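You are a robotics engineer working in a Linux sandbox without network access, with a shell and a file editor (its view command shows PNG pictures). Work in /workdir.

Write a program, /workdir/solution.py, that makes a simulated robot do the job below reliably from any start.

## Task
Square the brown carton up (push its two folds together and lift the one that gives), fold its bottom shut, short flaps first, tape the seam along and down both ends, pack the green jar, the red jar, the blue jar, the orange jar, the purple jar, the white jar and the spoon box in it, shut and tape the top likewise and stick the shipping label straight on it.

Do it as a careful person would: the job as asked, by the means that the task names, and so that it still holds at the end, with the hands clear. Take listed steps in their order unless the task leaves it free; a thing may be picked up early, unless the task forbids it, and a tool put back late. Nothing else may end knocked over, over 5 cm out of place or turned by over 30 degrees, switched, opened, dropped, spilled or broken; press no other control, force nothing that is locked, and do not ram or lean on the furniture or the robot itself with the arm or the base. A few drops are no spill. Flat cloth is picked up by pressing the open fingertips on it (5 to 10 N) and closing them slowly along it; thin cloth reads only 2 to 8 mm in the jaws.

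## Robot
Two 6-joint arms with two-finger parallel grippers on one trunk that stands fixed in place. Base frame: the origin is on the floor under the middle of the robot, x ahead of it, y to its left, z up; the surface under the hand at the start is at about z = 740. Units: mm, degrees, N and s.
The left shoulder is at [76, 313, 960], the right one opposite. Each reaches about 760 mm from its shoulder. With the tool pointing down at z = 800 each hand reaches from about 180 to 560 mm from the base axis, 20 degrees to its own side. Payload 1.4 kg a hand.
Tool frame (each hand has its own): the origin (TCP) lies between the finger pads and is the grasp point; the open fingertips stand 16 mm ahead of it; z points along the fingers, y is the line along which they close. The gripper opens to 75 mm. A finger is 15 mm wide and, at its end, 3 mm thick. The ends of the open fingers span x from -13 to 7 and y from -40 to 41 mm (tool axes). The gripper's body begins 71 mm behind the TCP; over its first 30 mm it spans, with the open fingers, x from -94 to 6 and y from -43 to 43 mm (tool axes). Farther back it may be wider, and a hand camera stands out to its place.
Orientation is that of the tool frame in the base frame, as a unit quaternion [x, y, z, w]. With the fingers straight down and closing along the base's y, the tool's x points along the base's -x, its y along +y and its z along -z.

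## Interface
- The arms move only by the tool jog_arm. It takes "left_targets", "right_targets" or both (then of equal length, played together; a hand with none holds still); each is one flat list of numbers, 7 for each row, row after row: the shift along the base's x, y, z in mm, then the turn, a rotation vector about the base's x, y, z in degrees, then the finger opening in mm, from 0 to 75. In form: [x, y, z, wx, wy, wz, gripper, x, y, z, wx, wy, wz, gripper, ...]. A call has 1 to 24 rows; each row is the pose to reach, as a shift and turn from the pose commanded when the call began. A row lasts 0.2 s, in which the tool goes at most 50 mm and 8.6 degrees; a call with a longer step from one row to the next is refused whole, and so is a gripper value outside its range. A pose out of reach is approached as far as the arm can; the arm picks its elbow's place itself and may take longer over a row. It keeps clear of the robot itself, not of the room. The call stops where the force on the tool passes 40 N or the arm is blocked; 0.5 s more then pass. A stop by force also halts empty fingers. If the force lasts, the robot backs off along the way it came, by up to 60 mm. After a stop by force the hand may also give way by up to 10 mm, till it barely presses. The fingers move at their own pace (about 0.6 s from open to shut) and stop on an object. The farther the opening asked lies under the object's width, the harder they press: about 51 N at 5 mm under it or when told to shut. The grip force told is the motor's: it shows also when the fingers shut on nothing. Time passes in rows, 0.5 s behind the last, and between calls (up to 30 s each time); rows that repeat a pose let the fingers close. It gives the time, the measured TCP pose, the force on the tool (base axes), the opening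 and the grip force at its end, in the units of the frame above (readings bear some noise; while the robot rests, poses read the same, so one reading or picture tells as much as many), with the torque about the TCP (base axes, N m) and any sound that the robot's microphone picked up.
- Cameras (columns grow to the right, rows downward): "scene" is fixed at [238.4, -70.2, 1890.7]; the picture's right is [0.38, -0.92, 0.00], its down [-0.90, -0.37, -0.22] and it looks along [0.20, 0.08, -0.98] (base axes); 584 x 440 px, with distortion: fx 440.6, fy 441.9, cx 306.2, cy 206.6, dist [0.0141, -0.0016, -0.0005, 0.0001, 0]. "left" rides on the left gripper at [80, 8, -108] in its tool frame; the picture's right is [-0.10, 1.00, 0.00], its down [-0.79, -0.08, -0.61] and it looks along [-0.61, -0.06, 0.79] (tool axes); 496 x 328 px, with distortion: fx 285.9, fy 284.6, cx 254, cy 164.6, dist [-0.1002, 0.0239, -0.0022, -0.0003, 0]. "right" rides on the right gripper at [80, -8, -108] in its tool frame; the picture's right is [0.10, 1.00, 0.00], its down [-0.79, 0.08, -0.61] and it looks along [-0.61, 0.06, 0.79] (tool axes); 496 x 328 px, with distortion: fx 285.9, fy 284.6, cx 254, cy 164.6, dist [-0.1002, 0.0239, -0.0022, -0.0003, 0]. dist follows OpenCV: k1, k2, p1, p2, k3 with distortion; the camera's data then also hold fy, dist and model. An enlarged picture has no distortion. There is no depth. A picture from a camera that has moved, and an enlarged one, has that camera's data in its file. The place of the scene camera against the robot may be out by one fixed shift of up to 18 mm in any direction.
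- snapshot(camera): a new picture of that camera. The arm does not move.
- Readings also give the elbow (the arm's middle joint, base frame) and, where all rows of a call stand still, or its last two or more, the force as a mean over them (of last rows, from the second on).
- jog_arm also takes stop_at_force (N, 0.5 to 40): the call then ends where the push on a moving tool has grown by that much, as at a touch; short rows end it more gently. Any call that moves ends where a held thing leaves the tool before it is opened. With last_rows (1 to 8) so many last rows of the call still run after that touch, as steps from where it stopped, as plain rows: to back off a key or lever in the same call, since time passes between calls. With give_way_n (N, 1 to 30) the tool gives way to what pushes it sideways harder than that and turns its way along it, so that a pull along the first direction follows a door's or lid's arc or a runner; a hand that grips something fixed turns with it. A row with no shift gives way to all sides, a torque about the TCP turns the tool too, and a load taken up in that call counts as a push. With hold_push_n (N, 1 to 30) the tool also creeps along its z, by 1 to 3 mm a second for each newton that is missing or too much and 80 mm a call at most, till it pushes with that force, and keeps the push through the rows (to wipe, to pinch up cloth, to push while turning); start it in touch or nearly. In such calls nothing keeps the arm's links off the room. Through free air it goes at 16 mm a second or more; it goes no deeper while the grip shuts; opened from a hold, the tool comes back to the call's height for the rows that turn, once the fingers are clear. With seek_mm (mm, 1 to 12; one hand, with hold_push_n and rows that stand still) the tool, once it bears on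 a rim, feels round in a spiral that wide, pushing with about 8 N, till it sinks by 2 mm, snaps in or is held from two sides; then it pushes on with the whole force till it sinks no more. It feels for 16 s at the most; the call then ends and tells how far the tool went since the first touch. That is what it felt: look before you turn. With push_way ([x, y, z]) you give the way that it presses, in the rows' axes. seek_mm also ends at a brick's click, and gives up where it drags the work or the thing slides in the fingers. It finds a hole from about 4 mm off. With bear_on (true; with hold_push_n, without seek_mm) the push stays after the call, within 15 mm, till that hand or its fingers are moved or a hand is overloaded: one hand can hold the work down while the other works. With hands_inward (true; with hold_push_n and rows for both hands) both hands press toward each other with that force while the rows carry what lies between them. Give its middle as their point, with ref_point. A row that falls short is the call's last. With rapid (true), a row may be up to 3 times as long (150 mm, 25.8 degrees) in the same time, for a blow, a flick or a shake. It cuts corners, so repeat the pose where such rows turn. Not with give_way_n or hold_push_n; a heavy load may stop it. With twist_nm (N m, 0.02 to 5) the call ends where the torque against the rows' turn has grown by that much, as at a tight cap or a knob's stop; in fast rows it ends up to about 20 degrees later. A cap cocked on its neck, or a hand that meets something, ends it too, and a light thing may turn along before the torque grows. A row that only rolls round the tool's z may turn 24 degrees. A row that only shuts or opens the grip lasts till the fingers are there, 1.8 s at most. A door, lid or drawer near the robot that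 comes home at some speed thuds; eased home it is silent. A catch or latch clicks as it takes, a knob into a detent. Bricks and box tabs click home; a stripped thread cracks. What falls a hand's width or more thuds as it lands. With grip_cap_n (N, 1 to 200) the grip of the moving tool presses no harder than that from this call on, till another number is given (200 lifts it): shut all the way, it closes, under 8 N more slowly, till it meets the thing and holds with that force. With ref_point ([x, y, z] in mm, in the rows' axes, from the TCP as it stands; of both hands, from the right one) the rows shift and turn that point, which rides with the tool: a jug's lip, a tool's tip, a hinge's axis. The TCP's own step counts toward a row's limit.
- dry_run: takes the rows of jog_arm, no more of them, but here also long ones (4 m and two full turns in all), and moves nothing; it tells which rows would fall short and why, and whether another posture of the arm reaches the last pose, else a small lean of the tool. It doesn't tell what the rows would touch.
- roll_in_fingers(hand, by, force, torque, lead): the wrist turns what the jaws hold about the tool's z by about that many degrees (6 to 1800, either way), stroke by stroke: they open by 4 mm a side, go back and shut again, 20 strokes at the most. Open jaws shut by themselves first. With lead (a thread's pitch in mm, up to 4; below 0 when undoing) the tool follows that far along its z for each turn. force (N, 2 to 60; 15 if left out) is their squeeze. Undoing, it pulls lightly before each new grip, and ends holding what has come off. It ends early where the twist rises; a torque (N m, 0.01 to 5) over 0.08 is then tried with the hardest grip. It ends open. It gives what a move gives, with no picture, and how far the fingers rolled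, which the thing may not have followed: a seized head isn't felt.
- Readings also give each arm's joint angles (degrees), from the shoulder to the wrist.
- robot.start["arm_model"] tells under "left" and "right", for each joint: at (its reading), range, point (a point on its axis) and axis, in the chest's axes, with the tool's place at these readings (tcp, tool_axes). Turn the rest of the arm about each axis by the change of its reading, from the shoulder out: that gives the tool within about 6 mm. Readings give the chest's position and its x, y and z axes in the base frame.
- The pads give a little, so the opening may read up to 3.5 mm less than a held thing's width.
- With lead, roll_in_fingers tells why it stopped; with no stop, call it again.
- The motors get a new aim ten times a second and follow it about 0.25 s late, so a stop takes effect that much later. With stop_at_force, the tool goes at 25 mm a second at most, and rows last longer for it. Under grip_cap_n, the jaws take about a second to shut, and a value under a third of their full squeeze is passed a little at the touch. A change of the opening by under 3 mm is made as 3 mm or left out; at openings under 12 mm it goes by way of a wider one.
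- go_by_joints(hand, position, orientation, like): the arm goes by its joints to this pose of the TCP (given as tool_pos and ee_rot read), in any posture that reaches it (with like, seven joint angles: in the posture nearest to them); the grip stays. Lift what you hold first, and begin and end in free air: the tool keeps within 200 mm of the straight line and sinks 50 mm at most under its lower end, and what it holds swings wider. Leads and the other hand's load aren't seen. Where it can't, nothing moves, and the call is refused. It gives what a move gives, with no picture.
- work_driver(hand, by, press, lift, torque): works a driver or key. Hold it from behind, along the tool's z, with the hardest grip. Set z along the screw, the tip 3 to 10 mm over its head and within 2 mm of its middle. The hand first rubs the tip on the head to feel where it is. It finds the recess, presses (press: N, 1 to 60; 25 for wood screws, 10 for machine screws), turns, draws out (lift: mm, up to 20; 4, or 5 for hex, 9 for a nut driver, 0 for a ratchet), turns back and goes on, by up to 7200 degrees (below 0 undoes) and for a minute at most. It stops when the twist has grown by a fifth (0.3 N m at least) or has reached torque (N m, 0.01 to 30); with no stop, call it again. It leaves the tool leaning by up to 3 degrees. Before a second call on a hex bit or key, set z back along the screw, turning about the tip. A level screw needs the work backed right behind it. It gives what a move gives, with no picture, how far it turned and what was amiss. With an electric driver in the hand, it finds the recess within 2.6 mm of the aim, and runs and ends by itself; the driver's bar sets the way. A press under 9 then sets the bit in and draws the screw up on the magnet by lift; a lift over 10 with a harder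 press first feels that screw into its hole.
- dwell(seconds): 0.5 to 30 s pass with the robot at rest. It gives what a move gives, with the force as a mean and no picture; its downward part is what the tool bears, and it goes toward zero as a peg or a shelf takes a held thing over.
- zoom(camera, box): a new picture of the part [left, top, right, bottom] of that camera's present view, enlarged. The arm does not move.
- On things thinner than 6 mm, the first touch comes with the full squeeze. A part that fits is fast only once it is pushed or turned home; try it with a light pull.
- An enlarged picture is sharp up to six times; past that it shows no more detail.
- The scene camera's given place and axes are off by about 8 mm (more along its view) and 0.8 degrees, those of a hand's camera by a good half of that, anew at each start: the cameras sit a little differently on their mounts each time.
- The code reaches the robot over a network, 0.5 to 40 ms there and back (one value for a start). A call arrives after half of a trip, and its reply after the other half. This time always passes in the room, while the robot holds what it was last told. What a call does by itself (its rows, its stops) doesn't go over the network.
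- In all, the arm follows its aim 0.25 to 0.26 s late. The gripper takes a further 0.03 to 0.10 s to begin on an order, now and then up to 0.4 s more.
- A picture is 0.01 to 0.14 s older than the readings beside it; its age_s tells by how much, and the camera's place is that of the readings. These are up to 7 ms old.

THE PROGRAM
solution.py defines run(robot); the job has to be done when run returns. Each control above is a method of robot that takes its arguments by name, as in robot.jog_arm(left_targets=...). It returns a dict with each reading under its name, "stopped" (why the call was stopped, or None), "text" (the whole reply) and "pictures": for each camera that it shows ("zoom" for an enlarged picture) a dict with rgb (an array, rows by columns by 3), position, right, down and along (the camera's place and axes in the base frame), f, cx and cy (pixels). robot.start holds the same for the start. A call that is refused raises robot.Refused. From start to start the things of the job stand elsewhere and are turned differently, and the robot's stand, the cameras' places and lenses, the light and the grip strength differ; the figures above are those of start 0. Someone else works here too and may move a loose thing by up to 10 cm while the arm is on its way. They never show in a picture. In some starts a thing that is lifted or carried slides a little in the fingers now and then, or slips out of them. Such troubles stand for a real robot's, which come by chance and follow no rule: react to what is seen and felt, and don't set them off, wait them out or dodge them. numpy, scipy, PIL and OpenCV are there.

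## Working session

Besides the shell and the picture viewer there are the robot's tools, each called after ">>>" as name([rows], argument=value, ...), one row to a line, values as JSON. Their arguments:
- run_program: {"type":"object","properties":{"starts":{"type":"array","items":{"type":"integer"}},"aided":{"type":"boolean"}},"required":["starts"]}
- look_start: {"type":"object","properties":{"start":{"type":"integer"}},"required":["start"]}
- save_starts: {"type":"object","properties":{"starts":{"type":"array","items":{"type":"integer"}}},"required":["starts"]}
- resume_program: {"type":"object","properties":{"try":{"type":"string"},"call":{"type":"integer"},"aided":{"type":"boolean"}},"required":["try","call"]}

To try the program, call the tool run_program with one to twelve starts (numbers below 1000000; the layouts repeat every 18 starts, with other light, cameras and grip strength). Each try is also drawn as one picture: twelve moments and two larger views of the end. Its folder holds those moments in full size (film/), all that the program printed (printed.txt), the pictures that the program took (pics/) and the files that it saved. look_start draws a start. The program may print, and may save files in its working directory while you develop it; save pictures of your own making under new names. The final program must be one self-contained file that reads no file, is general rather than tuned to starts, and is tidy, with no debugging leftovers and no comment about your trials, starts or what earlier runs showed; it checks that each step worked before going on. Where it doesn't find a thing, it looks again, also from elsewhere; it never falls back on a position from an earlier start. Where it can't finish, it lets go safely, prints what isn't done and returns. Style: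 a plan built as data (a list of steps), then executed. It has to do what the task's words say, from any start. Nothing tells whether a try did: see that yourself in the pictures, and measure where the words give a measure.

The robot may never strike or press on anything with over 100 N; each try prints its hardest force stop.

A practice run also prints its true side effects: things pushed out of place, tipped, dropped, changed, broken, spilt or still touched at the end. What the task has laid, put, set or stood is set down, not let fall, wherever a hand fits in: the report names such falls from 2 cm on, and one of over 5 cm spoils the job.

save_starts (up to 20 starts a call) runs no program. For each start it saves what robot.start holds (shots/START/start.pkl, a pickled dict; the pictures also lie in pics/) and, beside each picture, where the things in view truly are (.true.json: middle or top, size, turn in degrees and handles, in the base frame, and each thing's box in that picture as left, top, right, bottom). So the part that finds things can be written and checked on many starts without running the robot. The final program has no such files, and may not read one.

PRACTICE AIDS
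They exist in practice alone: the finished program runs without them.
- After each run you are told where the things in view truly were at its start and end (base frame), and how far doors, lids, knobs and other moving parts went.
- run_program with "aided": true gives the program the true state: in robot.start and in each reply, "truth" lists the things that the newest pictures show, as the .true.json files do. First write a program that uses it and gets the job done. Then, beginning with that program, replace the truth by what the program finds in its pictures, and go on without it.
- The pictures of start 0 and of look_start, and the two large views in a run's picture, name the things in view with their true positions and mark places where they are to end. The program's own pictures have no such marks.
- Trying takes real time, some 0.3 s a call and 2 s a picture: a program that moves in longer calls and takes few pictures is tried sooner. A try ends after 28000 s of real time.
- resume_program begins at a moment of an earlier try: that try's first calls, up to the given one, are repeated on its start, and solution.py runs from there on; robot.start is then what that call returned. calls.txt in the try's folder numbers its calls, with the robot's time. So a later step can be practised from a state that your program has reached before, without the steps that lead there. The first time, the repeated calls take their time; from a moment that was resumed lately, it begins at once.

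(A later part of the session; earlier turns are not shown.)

```bash
cd /workdir; cat src/o_pack.py src/p_label.py; cat dev/aid.py dev/x18.py dev/b.sh dev/offs.sh
```

```text
# ---------------------------------------------------------------------------------------------
# Packing. An item's frame lies in the middle of its foot.
# ---------------------------------------------------------------------------------------------

SPOON_BOX = 'spoon box'
ITEMS = ('green jar', 'red jar', 'blue jar', 'orange jar', 'purple jar', 'white jar', SPOON_BOX)
JAR_RADIUS, JAR_HEIGHT, SPOON_SIZE = 24, 56, vec(115, 34, 32)
FLOOR, WORK = -SHORT_WALL / 2, vec(410, -20, TABLE)
# Where each item is lowered into the box and where it is slid to, x toward the left hand.
PATTERN = (((60, 10), (85, 27)), ((45, -20), (85, -27)), ((10, 15), (37.5, 27)), ((-3, -20), (37.5, -27)),
           ((-36, 15), (-10.5, 27)), ((-50, -20), (-10.5, -27)), ((-80, 0), (-67, 0)))


def item_solids(name, pose):
    if name == SPOON_BOX:
        return [block(pose, SPOON_SIZE * vec(-0.5, -0.5, 0), SPOON_SIZE * vec(0.5, 0.5, 1))]
    return [drum(pose, JAR_RADIUS, JAR_HEIGHT)]


def item_balls(name):
    if name == SPOON_BOX:
        return vec(np.linspace(-42, 42, 5), 0, 17, 17)
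    return vec(0, 0, vec(24, 36), 24)


def item_width(name):
    return SPOON_SIZE[1] if name == SPOON_BOX else 2 * JAR_RADIUS


Hold = namedtuple('Hold', 'lean offset depth')


def item_grasp(name, hold, tilt=0):
    """The tool's pose on an item: leaning, off its middle, the pads this deep under its top."""
    height = SPOON_SIZE[2] if name == SPOON_BOX else JAR_HEIGHT
    return (shift(-hold.offset, 0, height - hold.depth) @ rot(X, tilt) @ rot(Y, -hold.lean) @ DOWN
            @ shift(0, 0, 8 - TIP))


def packing_holds(name):
    if name == SPOON_BOX:
        return [Hold(lean, offset, 6) for lean in (-8, 0, 10, 20) for offset in (20, 32, 44)]
    return [Hold(lean, 0, 10) for lean in (-16, -8, 0, 8, 16, 24)]


def moving_holds(name):
    if name == SPOON_BOX:
        return [Hold(lean, offset, 13) for lean in (0, 15, -15, 30, 45) for offset in (0, -35, 35)]
    return [Hold(lean, 0, 18 - lean / 6) for lean in (0, 15, -15, 30, 42, 52, 58, 63)]


def item_spins(name):
    return range(0, 360, 180 if name == SPOON_BOX else 15)


def table_options(cell, hand, name, pose, hold, taking=True):
    """Ways down to an item's place on the table, and back up. The jaws straighten a skew spoon box."""
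    slack = (0, -12, 12, -25, 25) if name == SPOON_BOX and taking else (0,)
    c = choices(spin=item_spins(name), opening=(75, item_width(name) + 14), slant=(0, 0.6), skew=slack,
                tilt=slack if hold.depth > 10 else (0,))
    away = unit((place(pose) - place(cell.things['carton'][0].pose)) * (X + Y))
    lifts = shift(vec(85, 45, 15, 0)[:, None] * (Z + c.slant[..., None] * away))
    offset = shift(-hold.offset, 0, 0)
    poses = lifts @ pose @ rot(Z, c.spin) @ offset @ rot(Z, c.skew) @ inv(offset) @ item_grasp(name, hold, c.tilt)
    own = gap(carried(lifts[:, :2] @ pose, item_balls(name)), cell.solids('table', name)).min(-1)
    cost = (75 - c.opening) / 60 * (1 + np.abs(c.skew)) + (np.abs(c.skew) + np.abs(c.tilt)) / 40 + c.slant / 4
    return cell.options(hand, poses, c.opening, np.where(own > 0, cost.ravel(), np.inf), without=[name])


def floor(box):
    """The frame in the middle of the box's floor, x toward the left hand."""
    return box @ rot(Z, 90 * sides_by_hand(box, SHORT_FLAPS)['left']) @ shift(0, 0, FLOOR)


def packed_pose(box, name):
    return floor(box) @ shift(*PATTERN[ITEMS.index(name)][1], 0) @ rot(Z, 90)


def pack_options(cell, hand, name, hold):
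    """Ways to lower an item into the box and slide it to its place, nudging its neighbours along."""
    c = choices(spin=item_spins(name), tilt=(0, -8, 8) if name == SPOON_BOX else (0,), back=(0, -8, 12))
    start, end = PATTERN[ITEMS.index(name)]
    entry = -60 * SIDE[hand]
    stops = np.array([(entry, 0, 175), (start[0], start[1] / 2, 100), (*start, 42), (*end, 5),
                      (*end, 3 * (name == SPOON_BOX)), (*end, 30), (end[0], 0, 90), (entry, 0, 150)])
    stops = stops - c.back[..., None] * np.isin(range(8), (1, 2))[:, None] * X
    grasp = item_grasp(name, hold, c.tilt)
    poses = floor(cell.box) @ shift(stops) @ rot(Z, 90 + c.spin) @ grasp
    packed = ITEMS[:ITEMS.index(name)]
    inside = [solid for other in packed for solid in item_solids(other, packed_pose(cell.box, other))]
    around = cell.solids('table', name, *packed)
    fingers, own = carried(poses, finger_balls(item_width(name))), carried(poses @ inv(grasp), item_balls(name))
    free = np.min([gap(carried(poses, HAND_BODY), around + inside).min(-1), gap(fingers, around).min(-1) + 5,
                   gap(fingers[:, 2], inside) + 3, gap(own[:, 2], around + inside)], 0)
    nudge = np.maximum(0, -gap(fingers[:, 4], inside))
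    merits = merit(joint_room(cell.arms[hand].joints_for(poses)).min(-1), 2 * free) - nudge / 20
    merits = merits - np.ravel(np.abs(c.tilt) + np.abs(c.back)) / 100
    return [Option(merits[n], n, poses[n], 0) for n in np.argsort(-merits)[:1] if np.isfinite(merits[n])]


def take_item(cell, hand, name, hold, option):
    """Picks an item up, after a last look at it from just above."""
    pose, way = cell.poses[name], option.way
    cell.travel(hand, way[0], option.opening[0])
    if hold.lean < 35:
        found = item_search(cell, name)([take_view(cell, hand)], pose, 12)
        off = place(found.pose - pose)
        print('item check', found.sure, off)  #dbg
        expect(found.sure and norm(off) < 8, f'the {name} is no longer where it was')
        way = shift(off / 2) @ way
    pick_up(cell, hand, Load(name, way, option.opening[0], item_grasp(name, hold), item_width(name), 1.2, 0 * Z, item_balls(name)))


def bare_spots(cell, name):
    """Places of the table for an item, away from the work and near the left hand, the best first."""
    c = choices(x=range(180, 660, 25), y=range(-300, 600, 25), yaw=range(0, 180, 45 if name == SPOON_BOX else 180))
    spots = on_table(c.x, c.y, c.yaw)[:, 0]
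    room = gap(carried(spots, item_balls(name)), cell.solids('table', name))
    costs = (np.abs(norm((place(spots) - BASE['left'])[:, :2]) - 340) / 120 - np.minimum(room, 60) / 25
             + np.maximum(0, 330 - norm(place(spots) - WORK)) / 70)
    usable = (room > 20) & (cell.inside_table(place(spots)) > 15)
    return spots[usable][np.argsort(costs[usable])]


def move_item(cell, name, suits):
    """Sets an item down on a bare place of the table whose pose `suits`."""
    takes = [(options[0].merit - abs(hold.lean) / 150, hand, hold, options[0])
             for hand in HANDS for hold in moving_holds(name)
             if (options := table_options(cell, hand, name, cell.poses[name], hold))]
    expect(takes, f'the {name} is out of reach')
    takes = sorted(takes, key=lambda take: -take[0])[:3]
    spots, plans = bare_spots(cell, name), []
    while len(spots) and len(plans) < 3 and top(plans)[0] < GOOD:
        score, plan = top((weakest(score, puts[0].merit), (hand, hold, take, puts[0])) for score, hand, hold, take in takes
                          if (puts := table_options(cell, hand, name, spots[0], hold, taking=False)))
        if plan and suits(spots[0]):
            plans.append((score, plan))
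        spots = spots[norm(place(spots) - place(spots[0])) + np.abs(heading(spots) - heading(spots[0])) > 40]
    hand, hold, take, put = best(*plans)
    print('move', name, hand, hold, take.merit.round(2), put.merit.round(2), I(place(put.way[-1])))  #dbg
    take_item(cell, hand, name, hold, take)
    cell.travel(hand, put.way[0])
    put_down(cell, hand, put.way, put.opening[0], put.way[-2::-1])
    cell.go_home(hand)
    find_item(cell, name)


def packing_ways(cell, name):
    """The best few ways into the box for an item: hand, hold and option."""
    puts = [(hand, hold, options[0]) for hand in HANDS for hold in packing_holds(name)
            if (options := pack_options(cell, hand, name, hold))]
    return sorted(puts, key=lambda put: -put[2].merit)[:6]


def plan_pick(cell, name, pose, puts):
    """The best way to take an item from this pose so that it can go in by one of the ways `puts`."""
    return top((weakest(put.merit, takes[0].merit), (hand, hold, takes[0], put)) for hand, hold, put in puts
               if (takes := table_options(cell, hand, name, pose, hold)))


def pack_item(cell, name):
    """Puts an item in its place in the box, first setting it nearer if need be."""
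    puts = packing_ways(cell, name)
    expect(puts, f'there is no room in the carton for the {name}')
    wanted = min(FAIR, puts[0][2].merit - 0.3)
    if plan_pick(cell, name, cell.poses[name], puts)[0] < wanted:
        move_item(cell, name, lambda pose: plan_pick(cell, name, pose, puts)[0] > wanted)
    hand, hold, take, put = best(plan_pick(cell, name, cell.poses[name], puts))
    print('pack', name, hand, hold, take.merit.round(2), put.merit.round(2))  #dbg
    take_item(cell, hand, name, hold, take)
    cell.travel(hand, put.way[0])
    expect_unmoved(cell)
    put_down(cell, hand, put.way[:5], item_width(name) + 5, put.way[5:])
    cell.packed.append(name)
    del cell.things[name]
    cell.go_home(hand)


# ---------------------------------------------------------------------------------------------
# The label. Its frame lies in its middle, x along it from the free end toward the feeder.
# ---------------------------------------------------------------------------------------------

LABEL_LONG, LABEL_WIDE, LABEL_FREE, LABEL_LEVEL = 114, 76, 28, 75
LABEL_BEND = shift(LABEL_FREE - LABEL_LONG / 2, 0, 2)


def feeder_solids(label):
    return [block(label, (-33, -60, -LABEL_LEVEL), (85, 60, -1))]


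def label_solid(label):
    return block(label, (-LABEL_LONG / 2, -LABEL_WIDE / 2, 0), (LABEL_LONG / 2, LABEL_WIDE / 2, 0.2))


def label_pinches():
    """Tool poses that pinch the label's free end, in a frame on the line where that end bends."""
    c = choices(y=(-20, 0, 20), swing=range(-60, 61, 15), dip=(20, 30, 40), roll=(-90, 90))
    pinches = (rot(Y, c.dip) @ shift(-16, c.y, 0) @ rot(Z, c.swing) @ rot(Y, -90) @ rot(Z, c.roll)
               @ DOWN @ shift(0, 0, -TIP))
    return pinches, (c.dip / 60 + np.abs(c.swing) / 200).ravel() - 0.6


def label_goals(box):
    """Places for the label: on one long flap, its long side along the seam."""
    return [lid(box) @ rot(Z, turn) @ shift(0, y, 0) for turn in (0, 180) for y in (-33, 33)]


def wipe_options(cell, hand, goal, start, end):
    """Ways to stroke along the label with shut fingertips that trail behind the hand."""
    c = choices(spin=range(0, 360, 30), lean=(5, 20, 35, 50), tilt=range(-45, 46, 15))
    stops = shift(vec(start, start, start, end, end), 0, vec(50, 15, 0, 0, 50))
    poses = (goal @ stops @ rot(X, c.tilt) @ rot(Y, np.sign(end - start) * c.lean) @ rot(Z, c.spin)
             @ DOWN @ shift(-1, 0, -TIP))
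    return cell.options(hand, poses, 0, np.hypot(c.lean - 25, c.tilt) / 200, without=['carton'],
                        touched=[lid_solid(lid(cell.box))])


def label_takes(cell):
    """For each pinch the way to it, level at first, and that way's merit."""
    feeder = cell.poses[FEEDER]
    takes = feeder @ LABEL_BEND @ label_pinches()[0]
    level = shift(0, 0, place(feeder)[2] - at(takes, TIP * Z)[..., 2]) @ takes
    takes = np.concatenate([shift(along(feeder, -35 * X)) @ level, level, takes], 1)
    return takes, merit(*cell.room('right', takes, 26, without=[FEEDER], touched=cell.things[FEEDER]))


def plan_label(cell):
    """The right hand's ways to lay the label on the box and to wipe it, and the left hand's hold on it."""
    (pinches, cost), load = label_pinches(), cell.arms['right'].load
    if load.name == LABEL:
        pinches, cost = load.grasp[None, None], 0
    else:
        cost = cost + np.maximum(0, 2 - label_takes(cell)[1])
    hanging, heights = LABEL_LONG - LABEL_FREE, vec(80, 55, 36, 18, 2)
    rolling = shift(LABEL_LONG / 2 - np.sqrt(hanging ** 2 - np.minimum(heights, 55) ** 2), 0, heights)
    rolling = np.array([*rolling, shift(-28, 0, 4) @ rolling[-1], shift(-60, 0, 50) @ rolling[-1]])
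    plans = []
    for goal in label_goals(cell.box):
        lays = cell.options('right', goal @ rolling @ pinches, 10, cost,
                            without=['carton'], touched=[lid_solid(lid(cell.box))])
        wipes = wipe_options(cell, 'right', goal, -5, -LABEL_LONG / 2 - 5)
        for lay in lays[:8:2]:
            busy = arm_balls('right', lay.way[4:], 10)
            holds = press_options(cell, 'left', goal, [(45, -15), (45, 15)], 0, busy)[:10]
            score, ways = cell.pair([hold._replace(way=hold.way[-1:], opening=0, number=n)
                                     for n, hold in enumerate(holds)], wipes)
            if ways:
                plans.append((weakest(lay.merit, score), (lay, ways['right'], holds[ways['left'].number])))
    return top(plans)


def take_label(cell):
    """Pinches the label's free end and peels it off the feeder."""
    number = best(plan_label(cell))[0].number
    way, feeder = label_takes(cell)[0][number], cell.poses[FEEDER]
    cell.travel('right', way[0], 26)
    cell.move(speed=10, hold=1, right=map(Aim, way[1:]))
    cell.grip('right', 0)
    cell.move(speed=10, right=[Aim(shift(along(feeder, step)) @ way[-1]) for step in ((-5, 0, 12), (-30, 0, 100))])
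    drooping = carried(rot(Y, 40), vec(vec(20, 55, 90).repeat(2), [-28, 28] * 3, 0, 15))
    cell.arms['right'].load = Load(LABEL, shift(0, 0, vec(100, 20, 5)) @ way[-1], 26, label_pinches()[0][number, 0],
                                   0, 0, 0 * Z, drooping)
    cell.handled.add(LABEL)
    held_rep(cell, 'right', 'peeled')  #dbg


def stick_label(cell):
    """Rolls the label onto the lid from its far end and strokes it down."""
    arm = cell.arms['right']
    lay, wipe, hold = best(plan_label(cell))
    print('label', lay.merit, wipe.merit, hold.merit)  #dbg
    cell.travel('right', lay.way[0])
    expect_unmoved(cell)
    label_rep(cell, 'over')  #dbg
    arm.load = NO_LOAD
    cell.move(speed=7, hold=1, right=map(Aim, lay.way[1:5]))
    label_rep(cell, 'laid')  #dbg
    cell.travel('left', hold.way[0], 0)
    bear_down(cell, 'left', hold, 12)
    cell.grip('right', 8)
    cell.move(speed=7, right=map(Aim, lay.way[5:]))
    label_rep(cell, 'out')  #dbg
    cell.travel('right', wipe.way[0], 0)
    cell.move(speed=8, right=[Aim(pose, 0, -force * Z) for pose, force in zip(wipe.way, (0, 0, 4, 4, 0))])
    label_rep(cell, 'wiped')  #dbg
    cell.go_home('right')
    let_up(cell, 'left')
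    cell.go_home('left')


# ---- development aids (never in the final program)
import pickle, time, sys, resource
np.set_printoptions(precision=1, suppress=True, linewidth=170)
def I(v): return '['+' '.join(f'{x:.0f}' for x in np.ravel(v))+']'
class Dev(Cell):
    def __init__(s,robot,cal=None):
        IN_SIM.append(1); Cell.__init__(s,robot); s.log=[]; s.n=0; s.truth={}; s.x={}; s.see(robot.start)
        if 'scene' in robot.start.get('pictures',{}): s.scene_cam={k:v for k,v in robot.start['pictures']['scene'].items() if k!='rgb'}
    def see(s,r):
        s.t=r.get('t',getattr(s,'t',0)); s.fresh={t['name'] for t in r.get('truth',[])}
        for t in r.get('truth',[]): s.truth[t['name']]=t
    def call(s,control,**kw):
        r=Cell.call(s,control,**kw); s.n+=1; s.see(r)
        extra=[l for l in r['text'].split('\n') if l and not any(l.startswith(k) for k in('stops so','t:','left_','right_','chest','left joints','right joints'))]
        if extra and control=='jog_arm' and not('stop_at_force' in kw and len(extra)==1): print(f'[{s.n}]',[e[:150] for e in extra])
        s.log.append(dict({k:v for k,v in r.items() if k not in('pictures','text','arm_model')},n=s.n,control=control,cams={c:{k:v for k,v in p.items() if k!='rgb'} for c,p in r.get('pictures',{}).items()},
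            arms={h:dict(pose=a.pose,reading=a.reading,errors=a.errors) for h,a in s.arms.items()}))
        return r
    def mark(s,name):
        """state for resume_program"""
        st={k:v for k,v in s.__dict__.items() if k not in('robot','log','survey')}
        open(f'state_{name}.pkl','wb').write(pickle.dumps(plain(st)))
    def troubled(s):
        import traceback; print('   at',' < '.join(f'{f.name}:{f.lineno}' for f in traceback.extract_tb(sys.exc_info()[2])[::-1]),f'[{s.n}]'); s.troubles=getattr(s,'troubles',[])+[str(sys.exc_info()[1])[:60]]; s.snap('scene'); s.ang()
    def save(s): pickle.dump(s.log,open('log.pkl','wb'))
    def snap(s,c): return s.call('snapshot',camera=c)['pictures'][c]
    def zoom_at(s,p,size):
        c=s.scene_cam; d=np.asarray(p,float)-c['position']; z=d@c['along']; u=c['cx']+c['f']*(d@c['right'])/z; v=c['cy']+c['f']*(d@c['down'])/z
        w=min(size*c['f']/z/2,219); u=np.clip(u,w*1.32,584-w*1.32); v=np.clip(v,w,440-w)
        return s.call('zoom',camera='scene',box=[int(b) for b in(max(0,u-w*1.32),v-w,min(584,u+w*1.32),v+w)])
    def st(s,tag='',hs=HANDS):
        o=f'[{s.n}] {tag}'
        for h in hs:
            a=s.arms[h]; p=at(a.pose,a.contact); o+=f' |{h[0].upper()} p{I(p)} e{I(p-at(a.aim,a.contact))} F{a.push()} w{a.width:.0f}'
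        print(o)
    def ang(s,tag=''):
        print('   ',tag,' '.join(f"{''.join(w[0] for w in n.split()[2:])}={t['now']:.0f}{'' if n in s.fresh else '?'}" for n,t in sorted(s.truth.items(),key=lambda x:x[0][::-1]) if 'now' in t and 'carton' in n and n not in('brown carton back wall',) and abs(t['now'])>1.5),
              *[f"{I(t['centre'])} y{t['yaw']:.0f} t{t['tilt']}" for n,t in s.truth.items() if n=='brown carton'])
def plain(o):
    if isinstance(o,tuple) and hasattr(o,'_fields'): return {'@t':type(o).__name__,'v':[plain(x) for x in o]}
    if isinstance(o,dict): return {k:plain(v) for k,v in o.items()}
    if isinstance(o,(list,tuple)): return type(o)(plain(x) for x in o)
    if type(o).__name__ in globals() and hasattr(o,'__dict__'): return {'@o':type(o).__name__,'v':plain(o.__dict__)}
    return o
def unplain(o):
    if isinstance(o,dict):
        if o.get('@t')=='Load' and len(o['v'])<8: return NO_LOAD
        if '@t' in o: return globals()[o['@t']](*[unplain(x) for x in o['v']])
        if '@o' in o: x=object.__new__(globals()[o['@o']]); x.__dict__.update(unplain(o['v'])); return x
        return {k:unplain(v) for k,v in o.items()}
    if isinstance(o,(list,tuple)): return type(o)(unplain(x) for x in o)
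    return o
def resume(robot,run,name):
    import glob; IN_SIM.append(1)
    d=object.__new__(Dev); d.__dict__.update(unplain(pickle.load(open(glob.glob(f'/workdir/runs/{run}*/state_{name}.pkl')[0],'rb')))); d.robot=robot; d.log=[]; d.views=[]
    return d
def truth_things(d):
    for n,t in d.truth.items():
        T=on_table(*t['centre'][:2],t.get('yaw',0)) if 'centre' in t else None
        if n.endswith('jar'): d.things[n]=[drum(T,24,56)]
        if n=='spoon box': d.things[n]=[block(T,(-58,-17,0),(58,17,32))]
def true_box(d,bottom_up):
    """pose of the upright carton (z up) from the truth"""
    t=d.truth['brown carton']
    c=np.array(t['centre'],float); near=d.guess
    yaw=heading(near)+wrap(t['yaw']-heading(near),180); y=along(rot(Z,yaw),Y); s=np.sign((place(near)-c)@y)
    T=shift(c+s*76.75*y)@rot(Z,yaw); T[2,3]=TABLE+(HALF_FLAT if bottom_up else 49); return T
def true_gun(d):
    g=d.truth['red tape gun']; return on_table(*g['handles'][0][:2],g['yaw'])@shift(0,0,GUN_LEVEL)
def gun_now(d,tag=''):
    g=d.truth['red tape gun']; a=d.arms['right']; G=a.pose@inv(d.grasp)
    print(tag,GUN,I(g['centre']),I(g['handles'][0]),g['yaw'],g['tilt'],'' if 'red tape gun' in d.fresh else 'STALE','model',I(at(G,(92.7,17.8,0))),I(place(G)))
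def tape_rep(d,seam,tag,pic=230):
    R=d.arms['right']; L=d.arms['left']; p=at(inv(seam)@R.pose,R.contact); Gn=inv(seam)@R.pose@inv(TAPE_GRASP)
    if pic: d.zoom_at(at(R.pose,R.contact),pic)
    else: d.snap('scene')
    g=d.truth['red tape gun']; t=d.truth['brown carton']
    print(f'[{d.n}]',tag,'roller',I(p),'e',I(atan2(-Gn[2,0],-Gn[0,0])),'axis',I(100*Gn[:3,2]),'F',along(inv(seam),R.push()),'L',along(inv(seam),L.push()),'gun',held_error(d,'right'),'box',box_error(d),'t',t['tilt'])
def held_error(d,hand):
    a=d.arms[hand]; n={GUN:'red tape gun',LABEL:'shipping label'}.get(a.load.name,a.load.name); t=d.truth[n]; G=inv(d.gauge@a.pose@inv(a.load.grasp))
    if a.load.name==GUN: o=I(at(G,t['handles'][0]))+I(at(G,t['centre'])-(92.7,17.8,0))
    else: o=I(at(G,t['centre']))+f" t{t['tilt']}"
    return o+('' if n in d.fresh else '?')
def held_rep(d,hand,tag):
    d.tag=tag; take_view(d,hand); d.tag=''; print(f'[{d.n}] held',tag,held_error(d,hand),'w',d.arms[hand].width)
def pack_rep(d):
    F=inv(d.gauge@floor(d.box)); print('   packed',' '.join(f"{n[0]}{I(at(F,d.truth[n]['centre']))}t{d.truth[n]['tilt']}{'' if n in d.fresh else '?'}" for n in d.packed))
def label_rep(d,tag,size=260):
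    d.zoom_at(at(lid(d.box),(0,0,20)),size); t=d.truth['shipping label']; print(tag,I(at(inv(lid(d.box)),t['centre'])),round(wrap(t['yaw']-90-heading(d.box),180)),t['tilt'],t['foot_top_z'],'' if t['name'] in d.fresh else 'STALE'); d.ang()

_take_view=take_view; _overview=overview
def keep_view(cell,v):
    if not IN_SIM: return v
    o=dict(v.__dict__,n=cell.n,truth={k:cell.truth[k] for k in cell.fresh},tag=getattr(cell,'tag',''),arms={h:dict(pose=a.pose,width=a.width,load=a.load,errors=a.errors) for h,a in cell.arms.items()})
    o['clear']=cv2.imencode('.png',np.uint8(o['clear']*255))[1]; o['rgb']=cv2.imencode('.png',np.ascontiguousarray(o['rgb']))[1]
    o['cell']={k:getattr(cell,k,None) for k in('things','box','upper','lower','sleeve','opened','poses','gauge','table','packed')}
    with open('views.pkl','ab') as f: pickle.dump([plain(o)],f)
    return v
def take_view(cell,hand,pose=None): return keep_view(cell,_take_view(cell,hand,pose))
def overview(cell): return keep_view(cell,_overview(cell))
def load_views(f):
    V=[]; f=open(f,'rb'); O=[]
    while f.peek(1): O+=pickle.load(f)
    for o in O:
        v=object.__new__(HandView if 'hand' in o else View); v.__dict__.update(unplain(o)); v.clear=np.float32(cv2.imdecode(v.clear,-1)/255); v.rgb=cv2.imdecode(v.rgb,-1); V.append(v)
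        if hasattr(v,'distortion'):
            K=np.vstack([np.c_[np.diag(v.focus),v.centre],Z]); m,_=cv2.initUndistortRectifyMap(K,np.array(v.distortion,float),None,K,v.rgb.shape[1::-1],cv2.CV_32FC2)
            v.rgb=cv2.remap(v.rgb,m,None,cv2.INTER_CUBIC); v.clear=np.float32(cv2.remap(v.clear,m,None,cv2.INTER_NEAREST))
    return V
def true_flat(d):
    c=d.truth['brown carton']; return on_table(*c['centre'][:2],c['yaw']+90)@shift(0,-75,0)

import builtins
def print(*a,**k):
    """everything goes to out.txt; only say() reaches the reply"""
    if 'FAKE' in globals() or not IN_SIM: return builtins.print(*a,**k)
    with open('out.txt','a') as f: builtins.print(*a,**k,file=f)
def say(*a): builtins.print(*a)
IN_SIM=[]
def compare_truth(d):
    """perceived places against the truth, after a rigid fit (kept as d.gauge: mine -> true)"""
    T=d.truth; P={n:(place(d.poses[n]),T[n]['centre']) for n in ITEMS if n in T}
    P.update(flat=(place(d.sleeve),T['brown carton']['centre']),gun=(place(d.poses[GUN]),T['red tape gun']['handles'][0]),label=(place(d.poses[FEEDER]),T['shipping label']['centre']))
    A,B=[np.array([[*p[k][:2],0] for p in P.values()]) for k in(0,1)]
    r=least_squares(lambda x:(at(shift(*x[:2],0)@rot(Z,x[2]),A)-B)[:,:2].ravel(),np.zeros(3),loss='soft_l1'); d.gauge=shift(*r.x[:2],0)@rot(Z,r.x[2])
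    return f'gauge{r.x} '+' '.join(f'{n[:3]}{I(e)}' for n,e in zip(P,r.fun.reshape(-1,2)))+' yaw'+str(vec(wrap(heading(d.sleeve)-T['brown carton']['yaw']-90),wrap(heading(d.poses[GUN])-T['red tape gun']['yaw']),wrap(heading(d.poses[FEEDER])-T['shipping label']['yaw']-90),wrap(heading(d.poses[SPOON_BOX])-T[SPOON_BOX]['yaw'],180))+r.x[2])

def report(d,name,found,true):
    e=at(d.gauge,place(found))-true; print('   found',name,I(place(found)),I(heading(found)),'err',I(e),'' if name in d.fresh else '?')
def box_error(d):
    t=d.truth['brown carton']; B=d.gauge@d.box; c=at(inv(B),t['centre'])
    return f"err {I([c[0],abs(c[1])-76.75,c[2]])} yaw {wrap(heading(B)-t['yaw'],180):.1f}{'' if 'brown carton' in d.fresh else '?'}"
_find_box=find_box
def find_box(d):
    r=_find_box(d); print('   box',I(place(d.box)),I(heading(d.box)),box_error(d) if hasattr(d,'gauge') else '',I(r),end=''); d.ang(); return r
def go(d,first=0,last=99):
    t0=time.time(); k=first
    try:
        for k,step in list(enumerate(PLAN))[first:last]:
            print(f'== {k} {step.name} [call {d.n} t={d.t:.0f} real {time.time()-t0:.0f} cpu {time.process_time():.0f} mem {resource.getrusage(resource.RUSAGE_SELF).ru_maxrss//1024}]'); d.mark(str(k))
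            if not attempt(d,step): say('FAILED',k,step.name,getattr(d,'troubles',[])); return
            if k==2: print(compare_truth(d))
        d.mark(str(k+1)); say('done',getattr(d,'troubles',[]))
    except Exception:
        import traceback; print(traceback.format_exc()); say('CRASH',k,traceback.format_exc()[-200:])
    finally:
        print('memory',resource.getrusage(resource.RUSAGE_SELF).ru_maxrss//1024,'cpu',round(time.process_time()))
def run(robot): go(Dev(robot))
#!/bin/bash
# b.sh experiment.py -> solution.py from src modules + aids + experiment
cd /workdir; cat src/[a-y]*.py dev/aid.py "$@" > solution.py; python3 -m py_compile solution.py
#!/bin/bash
# offs.sh "starts" [first [last]] -> /tmp/offN.txt
cd /workdir; export OMP_NUM_THREADS=1 OPENBLAS_NUM_THREADS=1
echo $1 | tr ' ' '\n' | xargs -P2 -I{} sh -c "python3 dev/off.py {} $2 $3 > /tmp/off{}.txt 2>&1"
```

```bash
cd /workdir; sed -n '/== 3/,$p' runs/060_start1/out.txt | cut -c1-260 | head -90
```

```text
== 3 square the carton up [call 219 t=310 real 303 cpu 38 mem 266]
<carton 0.94><spoon box 0.92>strayed 0 [234] squeezed(1,) |L p[416 163 746] e[-0 -8 3] F[ -0.6 -16.2   1.1] w0 |R p[402 -193 752] e[2 8 3] F[ 1.2 17.8 -2.9] w36
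     lw=2 rw=2? [443 67 742] y-82 t0
[235] squeezed(2, 3, 4) |L p[415 165 746] e[-1 -6 3] F[ -0.8 -10.4   2.8] w0 |R p[400 -175 822] e[3 7 2] F[ 0.3 10.9 -2.8] w35
     lw=32 rw=2? bbf=4 [443 67 742] y-81 t0
[236] squeezed(5, 6, 7) |L p[417 165 770] e[0 -4 1] F[-0.1 -3.4  2.5] w0 |R p[395 -144 861] e[3 3 2] F[ 0.2  5.  -2.3] w34
     lw=58 rw=2? bbf=4 [443 65 755] y-81 t7
[237] squeezed(8, 9) |L p[434 42 773] e[-1 0 2] F[-0.9 -4.9  0.2] w0 |R p[404 -226 882] e[-0 4 1] F[ 0.3  2.8 -1.6] w34
     lw=78 rw=2? bbf=3 [462 -58 757] y-82 t8
[238] squeezed(10, 11) |L p[433 44 744] e[-1 -0 1] F[-0.7 -2.4  1.4] w0 |R p[391 -145 886] e[-1 8 3] F[ 1.3  0.5 -3.6] w34
     lw=104 rw=2? bbf=2 fbf=2 [461 -58 744] y-82 t2
[242] held |L p[433 43 745] e[-1 -1 2] F[-0.7 -2.4  1.3] w0 |R p[391 -144 885] e[-2 8 2] F[ 1.2  0.5 -7.6] w34
     lw=105 rw=2? bbf=2 fbf=2 [461 -58 745] y-82 t2
[262] over |L p[420 143 872] e[-1 1 -1] F[0.1 0.  0.2] w0 |R p[381 -89 838] e[-3 1 2] F[ 1.2  0.7 -8.7] w34
     lw=135 rw=2? bbf=4 fbf=2 [461 -72 743] y-80 t2
<carton 0.10><carton 0.76><carton 0.78><carton 0.77><spoon box 0.94>== 4 stand it bottom up [call 274 t=402 real 383 cpu 43 mem 266]
stand -inf 1.7
carry [380 0 860] [90] [np.float64(2.11), np.float64(1.59)]
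strayed 0 [279] carried |L p[429 57 879] e[-0 -5 3] F[ 0.1 -5.   0.5] w0 |R p[450 -164 873] e[-3 5 1] F[-0.9  4.2  1.4] w0
     lw=89 rw=89 [404 -52 801] y-84 t19
[281] carried |L p[357 111 892] e[1 -5 3] F[ 0.  -5.5 -0.5] w0 |R p[358 -113 891] e[3 3 1] F[-1.1  6.8 -1. ] w0
     lw=88 rw=88 [271 3 875] y-88 t77
[283] carried |L p[380 111 862] e[0 -5 4] F[-0.2 -5.4 -0.5] w0 |R p[382 -112 861] e[2 4 3] F[-0.3  6.  -0.5] w0
     lw=86 rw=86 [293 4 861] y-88 t88
<carton 0.73><spoon box 0.94>   box [381 -0 860] [92] err [4 3 0] yaw -0.2 [21 12 0 5]     lw=86 rw=86 [293 4 861] y-88 t90
== 5 fold the bottom shut [call 296 t=450 real 430 cpu 50 mem 266]
flaps [np.float64(1.97), np.float64(1.97)]
strayed 0 [301] pushed |L p[378 126 852] e[-1 5 -1] F[ 0.5  1.9 -3.4] w62 |R p[385 -127 852] e[-0 -6 -1] F[ 1.2 -1.8 -3.9] w62
     lw=88 rw=88 lbf=161 rbf=161 [293 3 861] y-89 t90
<carton 0.79><spoon box 0.94>   box [381 -1 860] [91] err [2 2 0] yaw 0.1 [88 -2 88 1]     lw=87 rw=87 lbf=91 rbf=90 [294 3 861] y-89 t90
short [6 6] seen [88 -2 88 1]
flaps [np.float64(1.89), np.float64(2.02)]
strayed 0 [319] pushed |L p[401 2 910] e[6 4 -4] F[-2.   1.  -4.8] w0 |R p[363 -2 908] e[-5 -1 -5] F[ 0.8 -0.4 -8.4] w0
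     lw=88 rw=87? bbf=90 lbf=91 rbf=90 fbf=90 [294 2 861] y-88 t90
<carton 0.76><spoon box 0.94>   box [378 -1 860] [92] err [3 0 0] yaw 0.6 [88 47 88 48]     lw=87 rw=87 bbf=48? lbf=91 rbf=90 fbf=49? [293 2 861] y-88 t90
short [9 7] seen [88 47 88 48]
== 6 tape the bottom [call 332 t=537 real 497 cpu 59 mem 266]
stand -inf 1.73
carry [420 -40 860] [133] [np.float64(2.21), np.float64(2.17)]
strayed 0 [337] carried |L p[366 99 903] e[2 -3 2] F[ 1.1 -5.7 -0.5] w0 |R p[411 -120 905] e[-5 3 2] F[ 0.2  7.6 -1.2] w0
     lw=90 rw=90 bbf=48? lbf=90 rbf=90 fbf=49? [305 -23 879] y-79 t90
[339] carried |L p[347 42 906] e[5 -3 5] F[ 3.4 -2.5  0.8] w0 |R p[496 -123 902] e[-4 -0 -1] F[-2.8  6.8 -0.2] w0
     lw=90 rw=90 bbf=48? lbf=90 rbf=90 fbf=49? [357 -90 881] y-49 t91
[341] carried |L p[347 42 889] e[5 -3 6] F[ 3.8 -4.4 -0.9] w0 |R p[497 -123 886] e[-4 -0 1] F[-2.3  7.4 -0.8] w0
     lw=91 rw=91 bbf=48? lbf=90 rbf=90 fbf=49? [358 -91 863] y-48 t90
<carton 0.87><spoon box 0.94>   box [423 -40 860] [130] err [-4 2 0] yaw -1.4 [88 51 88 51]     lw=91 rw=91 bbf=48? lbf=90? rbf=90 fbf=49 [358 -91 861] y-48 t90
<tape gun 0.98>gun turn 2.0874382048585987 [394 -419 769] [54]
<tape gun 0.98>gun check True [-2 1 0]
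[369] held lifted [-1 -3 -2][-1 -3 -4] w 21.8
[372] held carried [-3 -1 -2][-2 -1 -3] w 21.8
[374] down |R p[415 -394 753] e[4 1 3] F[-0.6 -1.2 -5.3] w22
<tape gun 0.98><tape gun 0.98>gun check True [1 -1 0]
[391] held lifted [-2 0 -2][-1 -1 -2] w 21.8
tape the bottom: there is no room for the hands
   at expect:25 < best:681 < tape:2016 < tape_seam:2502 < attempt:2591 [391]
     lw=91? rw=91? bbf=48? lbf=90? rbf=90? fbf=49? [358 -91 861] y-48 t90
[398] held carried [-2 -1 -1][-1 -1 -2] w 21.8
[400] down |R p[420 -386 761] e[7 9 11] F[ 0.3 -0.4 -7.1] w22
<carton 0.90><spoon box 0.94>   box [423 -39 860] [131] err [-4 3 0] yaw -0.6 [88 51 88 51]     lw=91 rw=91 bbf=48? lbf=90? rbf=90 fbf=49 [358 -91 861] y-48 t90
stand -inf 1.89
carry [440 -60 860] [133] [np.float64(2.21), np.float64(2.16)]
strayed 0 [417] carried |L p[352 40 904] e[3 -1 2] F[ 3.9 -3.3  0.8] w0 |R p[506 -122 911] e[0 8 8] F[ 2.6 16.5 -4.9] w0
     lw=90 rw=90 bbf=48? lbf=90 rbf=90 fbf=49? [362 -95 878] y-48 t89
[419] carried |L p[362 22 905] e[3 -2 2] F[ 4.4 -4.3 -0.2] w0 |R p[520 -136 911] e[-0 7 8] F[ 2.4 16.6 -6. ] w0
     lw=90 rw=90 bbf=48? lbf=90 rbf=90 fbf=49? [376 -113 878] y-46 t89
[421] carried |L p[363 21 888] e[4 -2 3] F[ 5.  -5.5 -1.2] w0 |R p[521 -137 894] e[0 7 9] F[ 2.2 16.8 -6.2] w0
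     lw=90 rw=90 bbf=48? lbf=90 rbf=90 fbf=49? [377 -113 861] y-46 t89
<carton 0.87><spoon box 0.94>   box [440 -61 860] [134] err [-0 2 0] yaw 0.1 [88 52 88 51]     lw=90? rw=90? bbf=48 lbf=90? rbf=90 fbf=48 [376 -113 861] y-46 t90
<tape gun 0.97><tape gun 0.98>gun check True [0 -3 0]
[449] held lifted [-11 -0 -9][-11 -1 -15] w 21.8
tape [np.float64(2.03), np.float64(1.71)]
strayed 0 [455] borne |L p[379 5 906] e[-2 4 -3] F[ -0.4   0.2 -14.6] w41
[459] held at start [-11 -2 -9][-11 -2 -15] w 21.8
[461] 2 roller [-116 7 -42] e [94] axis [-1 100 7] F [ 10.7 -20.2 -22.7] L [ -6.6  -0.  -14.9] gun [-12 2 -7][-12 5 -13] box err [0 2 0] yaw 1.1 t 90
[463] 7 roller [-70 11 25] e [95] axis [-3 100 7] F [  7.2 -24.  -30.6] L [  0.3   0.1 -11.4] gun [-10 -2 -9][-10 -1 -14] box err [-3 2 0] yaw 1.1 t 90
behind -12.0 [464] ['heard: rip']
[465] 10 roller [16 31 6] e [91] axis [-1 99 14] F [  5.5 -20.2 -38.5] L [  1.1   0.1 -11.2] gun [-9 -1 -10][-9 -0 -15] box err [-3 2 0] yaw 1.1 t 90
[466] ['heard: snap, rip']
[468] ['heard: rip, rip, rip']
[469] 12 roller [90 7 5] e [58] axis [1 100 7] F [-13.9 -22.  -30.2] L [0.5 0.5 2.3] gun [-9 -2 -10][-8 -0 -16] box err [-3 2 0] yaw 1.1 t 90
[484] borne |L p[458 6 907] e[5 1 1] F[ -1.2   1.3 -12.5] w0
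[485] ['right hand out of reach, approached as far as the arm can: row 8 (row 8: the arm would meet the other arm; short by 4.0 mm and 0.0 degrees)']
tape the bottom: an arm fell short of its aim
   at play:515 < move:484 < roll:2024 < tape:2044 < tape_seam:2502 < attempt:2591 [485]
     lw=90 rw=90? bbf=90 lbf=90 rbf=90? fbf=89 [378 -114 861] y-47 t90
[488] ['right hand out of reach, approached as far as the arm can: row 5 (row 5: the arm would meet the other arm; short by 12.0 mm and 0.0 degrees)']
letting go: an arm fell short of its aim
<carton 0.79><spoon box 0.94>   box [440 -68 860] [133] err [0 -4 0] yaw 0.0 [90 97 90 95]     lw=90 rw=90? bbf=90 lbf=90 rbf=90? fbf=89 [379 -114 861] y-47 t90
Traceback (most recent call last):
  File "solution.py", line 2750, in go
```

```bash
cd /workdir; grep -h -o "[^']*commanded pose[^']*" runs/0[3-6]*/out.txt runs/0[1-5]*/printed.txt 2>/dev/null | sed 's/[0-9.]\+/N/g' | sort | uniq -c | sort -rn | head -12; for s in 4 6 12 16; do echo "--- $s"; sed -n '/== 6/,$p' runs/060_start$s/out.txt | grep -v "^     lw\|^  File\|^    " | cut -c1-230 | tail -24; done
```

```text
      6 stopped in row N (left hand): the force on the tool passed its limit at N N (the readings are from after the stop); the commanded pose is now the measured one
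      6 stopped in row N (left hand): the force on the tool passed its limit at N N (the readings are from after the stop); the commanded pose is now the me
      6 [N] stopped in row N (left hand): the force on the tool passed its limit at N N (the readings are from after the stop); the commanded pose is now the measured one | [
      5 [N] stopped in row N (right hand): the force on the tool passed its limit at N N (the readings are from after the stop); the commanded pose is now the measured one | []
      4 <run_path>NTrouble: stopped in row N (left hand): the force on the tool passed its limit at N N (the readings are from after the stop); the commanded pose is now the measured one
      3 stopped in row N (right hand): the force on the tool passed its limit at N N (the readings are from after the stop); the commanded pose is now the me
      3 fold the bottom shut: stopped in row N (left hand): the force on the tool passed its limit at N N (the readings are from after the stop); the commanded pose is now the measured one
      2 [N] stopped in row N (left hand): the force on the tool passed its limit at N N (the readings are from after the stop); the commanded pose is now the measured one | []
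      1 tape the bottom: stopped in row N (right hand): the force on the tool passed its limit at N N (the readings are from after the stop); the commanded pose is now the measured one
      1 stopped in row N (left hand): the force on the tool passed its limit at N N (the readings are from after the stop); the commanded pose is now the mea
      1 letting go: stopped in row N (right hand): the force on the tool passed its limit at N N (the readings are from after the stop); the commanded pose is now the measured one
      1 <run_path>NTrouble: stopped in row N (right hand): the force on the tool passed its limit at N N (the readings are from after the stop); the commanded pose is now the measured one
--- 4
[411] down |R p[421 -387 752] e[1 0 2] F[-0.4 -1.1 -3.8] w22
<tape gun 0.97><tape gun 0.98>gun check True [0 -2 0]
[428] held lifted [-2 -1 -2][-1 -1 -2] w 21.8
tape [np.float64(2.03), np.float64(1.71)]
strayed 0 [436] borne |L p[358 3 905] e[-5 6 -4] F[ -0.2   0.3 -14.7] w41
[440] held at start [-1 -2 -1][-1 -1 -1] w 21.8
[442] 2 roller [-114 -1 -49] e [94] axis [-1 100 -0] F [ 6.1 -0.2 -1. ] L [ -7.2   0.  -16.3] gun [-2 3 0][-1 5 0] box err [3 1 0] yaw -0.7 t 90
[443] ['heard: rip, rip']
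[444] 7 roller [-73 2 15] e [95] axis [-3 100 0] F [-0.3  1.2  0.1] L [ -2.1  -0.1 -15.5] gun [-1 -0 -1][0 0 -1] box err [3 1 0] yaw -0.7 t 90
behind -2.3 [445] ['heard: rip, rip, rip']
[446] 10 roller [8 6 9] e [90] axis [-1 100 1] F [ 0.4  1.2 -5.5] L [ -1.3  -0.1 -15. ] gun [-2 -0 -2][-2 0 -2] box err [3 1 0] yaw -0.7 t 90
[449] ['heard: rip, rip, rip']
[450] 12 roller [76 -3 9] e [56] axis [-1 100 -0] F [ 0.8 -0.  -6.9] L [0.4 0.4 1.8] gun [-1 1 -1][-0 2 -2] box err [3 1 0] yaw -0.7 t 90
[461] borne |L p[432 0 908] e[-2 -1 0] F[  0.    0.6 -12.9] w0
[462] ['right hand out of reach, approached as far as the arm can: row 11 (row 11: the arm would meet the other arm; short by 3.0 mm and 0.0 degrees)', 'heard: rip']
tape the bottom: an arm fell short of its aim
   at play:515 < move:484 < roll:2024 < tape:2044 < tape_seam:2502 < attempt:2591 [462]
[465] ['right hand out of reach, approached as far as the arm can: row 5 (row 5: the arm would meet the other arm; short by 6.0 mm and 0.0 degrees)']
letting go: an arm fell short of its aim
<carton 0.76><spoon box 0.92>   box [416 -68 860] [133] err [3 -3 0] yaw -0.3 [90 99 90 90]     lw=89 rw=89? bbf=90 lbf=91 rbf=91? fbf=90 [366 -117 861] y-47 t90
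Traceback (most recent call last):
KeyError: 'tape gun'

memory 281 cpu 71
--- 6
[375] down |R p[326 -446 751] e[2 1 1] F[-0.5 -1.  -4. ] w22
<tape gun 0.98><tape gun 0.98>gun check True [-0 0 0]
[392] held lifted [-2 2 -0][-2 2 -1] w 21.9
tape [np.float64(2.03), np.float64(1.57)]
strayed 0 [398] borne |L p[365 10 905] e[-4 5 -4] F[ -0.1   0.1 -15. ] w41
[402] held at start [-1 -2 -1][0 -2 -1] w 21.9
[404] 2 roller [-116 1 -50] e [93] axis [-2 100 0] F [ 6.4 -0.2 -0.1] L [ -6.8  -0.  -15.4] gun [-1 2 1][-1 4 1] box err [1 3 0] yaw 0.4 t 90
[405] ['heard: rip']
[406] 7 roller [-71 4 15] e [95] axis [-3 100 1] F [-0.1  0.  -0.8] L [ -3.   -0.  -16.5] gun [0 -1 0][1 -0 -1] box err [1 3 0] yaw 0.4 t 90
behind -2.3 [407] ['heard: rip, rip, rip']
[408] 10 roller [8 6 8] e [90] axis [-1 100 2] F [ 0.6  0.5 -6.3] L [ -1.9  -0.  -16.1] gun [-3 -1 0][-2 -1 -1] box err [1 3 0] yaw 0.4 t 90
[411] ['heard: rip, rip, rip, rip']
[412] 12 roller [75 -2 8] e [56] axis [-1 100 -0] F [ 0.6 -0.3 -7.2] L [0.1 0.5 2.1] gun [-3 -1 -0][-3 0 -1] box err [1 3 0] yaw 0.4 t 90
[421] borne |L p[441 7 908] e[0 -0 0] F[  0.1   0.1 -13.1] w0
[422] ['right hand out of reach, approached as far as the arm can: row 11 (row 11: the arm would meet the other arm; short by 7.0 mm and 1.0 degrees)', 'heard: rip']
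tape the bottom: an arm fell short of its aim
   at play:515 < move:484 < roll:2024 < tape:2044 < tape_seam:2502 < attempt:2591 [422]
[425] ['right hand out of reach, approached as far as the arm can: row 4 (row 4: the arm would meet the other arm; short by 8.0 mm and 0.0 degrees)']
letting go: an arm fell short of its aim
<carton 0.92><spoon box 0.74>   box [422 -60 860] [131] err [-4 -2 0] yaw -1.1 [90 103 90 90]     lw=89? rw=89 btf=90 ltf=92? rtf=91 ftf=90 [377 -112 861] y132 t90
Traceback (most recent call last):
KeyError: 'tape gun'

memory 269 cpu 69
--- 12
<tape gun 0.99><tape gun 0.98>gun check True [0 -2 0]
[398] held lifted [-2 0 -0][-2 -1 -1] w 21.8
tape [np.float64(2.03), np.float64(1.56)]
strayed 0 [408] borne |L p[342 10 905] e[-5 6 -3] F[  0.5  -0.4 -16.3] w41
[412] held at start [-2 -1 -0][-1 -1 -1] w 21.8
[413] ['heard: rip']
[414] 2 roller [-116 -2 -50] e [93] axis [-2 100 -1] F [5.9 1.4 0.6] L [ -7.4  -0.1 -16.7] gun [-3 3 0][-3 5 1] box err [-0 3 0] yaw -0.5 t 90
[415] ['heard: rip, rip']
[416] 7 roller [-75 2 14] e [95] axis [-2 100 0] F [-0.3  1.7  0.8] L [ -2.5  -0.1 -16. ] gun [-1 1 -1][-1 -0 -1] box err [-0 3 0] yaw -0.5 t 90
behind -1.5 [417] ['heard: rip, rip, rip']
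[418] 10 roller [6 7 7] e [90] axis [-1 100 2] F [ 0.6  0.3 -6.2] L [ -1.4  -0.1 -15.5] gun [-4 -0 -2][-3 -1 -2] box err [-0 3 0] yaw -0.5 t 90
[421] ['heard: rip, rip, rip, rip']
[422] 12 roller [76 -3 8] e [56] axis [-1 100 -0] F [ 1.2  0.8 -5.7] L [-0.1  0.1  0.5] gun [-3 0 -3][-2 0 -2] box err [-0 3 0] yaw -0.5 t 90
[429] borne |L p[417 6 909] e[-1 -0 -0] F[  0.1   0.8 -12.6] w0
[430] ['right hand out of reach, approached as far as the arm can: row 11 (row 11: the arm would meet the other arm; short by 7.0 mm and 1.0 degrees)', 'heard: rip']
tape the bottom: an arm fell short of its aim
   at play:515 < move:484 < roll:2024 < tape:2044 < tape_seam:2502 < attempt:2591 [430]
[433] ['right hand out of reach, approached as far as the arm can: row 4 (row 4: the arm would meet the other arm; short by 6.0 mm and 0.0 degrees)']
letting go: an arm fell short of its aim
<carton 0.89><spoon box 0.00>   box [397 -62 860] [131] err [-4 -2 0] yaw -0.9 [90 98 90 90]     lw=92 rw=92? bbf=90 lbf=91 rbf=91? fbf=90? [349 -112 861] y-48 t90
Traceback (most recent call last):
KeyError: 'tape gun'

memory 270 cpu 70
--- 16
[355] down |R p[405 -412 751] e[1 1 1] F[-0.3 -0.6 -2.2] w22
<tape gun 0.98><tape gun 0.98>gun check True [1 0 0]
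[372] held lifted [-2 0 -2][-1 1 -2] w 21.8
tape [np.float64(2.03), np.float64(1.28)]
strayed 0 [382] borne |L p[406 10 905] e[-5 4 -3] F[  0.5  -0.8 -17.2] w41
[386] held at start [2 -2 0][2 -2 1] w 21.8
[388] 2 roller [-116 1 -50] e [93] axis [-2 100 -0] F [6.1 0.5 0.2] L [ -7.6  -0.1 -17.1] gun [-0 3 1][0 4 2] box err [1 3 1] yaw -1.1 t 90
[389] ['heard: rip, rip']
[390] 7 roller [-70 4 15] e [95] axis [-3 100 1] F [-0.3  0.2 -1. ] L [ -3.1  -0.  -17.1] gun [2 -1 1][3 0 2] box err [1 3 1] yaw -1.1 t 90
behind -2.1 [391] ['heard: rip, rip, rip']
[392] 10 roller [3 2 11] e [89] axis [-1 100 1] F [ 0.8  1.1 -5.7] L [ -1.6   0.1 -16. ] gun [-0 -0 0][0 -1 1] box err [1 3 1] yaw -1.1 t 90
[395] ['heard: rip, rip, rip']
[396] 12 roller [74 -3 10] e [55] axis [-1 100 -1] F [ 0.8 -0.1 -7.4] L [0.5 0.7 2.8] gun [0 -0 0][0 0 1] box err [1 3 1] yaw -1.1 t 90
[407] borne |L p[482 7 908] e[0 -0 0] F[ -0.1   0.4 -12.6] w0
[408] ['right hand out of reach, approached as far as the arm can: row 9 (row 9: the arm would meet the other arm; short by 4.0 mm and 1.0 degrees)', 'heard: rip']
tape the bottom: an arm fell short of its aim
   at play:515 < move:484 < roll:2024 < tape:2044 < tape_seam:2502 < attempt:2591 [408]
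[411] ['right hand out of reach, approached as far as the arm can: row 4 (row 4: the arm would meet the other arm; short by 9.0 mm and 0.0 degrees)']
letting go: an arm fell short of its aim
<carton 0.84><spoon box 0.90>   box [460 -61 860] [131] err [-2 -4 1] yaw -0.9 [90 98 90 90]     lw=91 rw=91? bbf=90 lbf=90 rbf=90? fbf=90 [409 -108 861] y-48 t90
Traceback (most recent call last):
KeyError: 'tape gun'

memory 271 cpu 65
```

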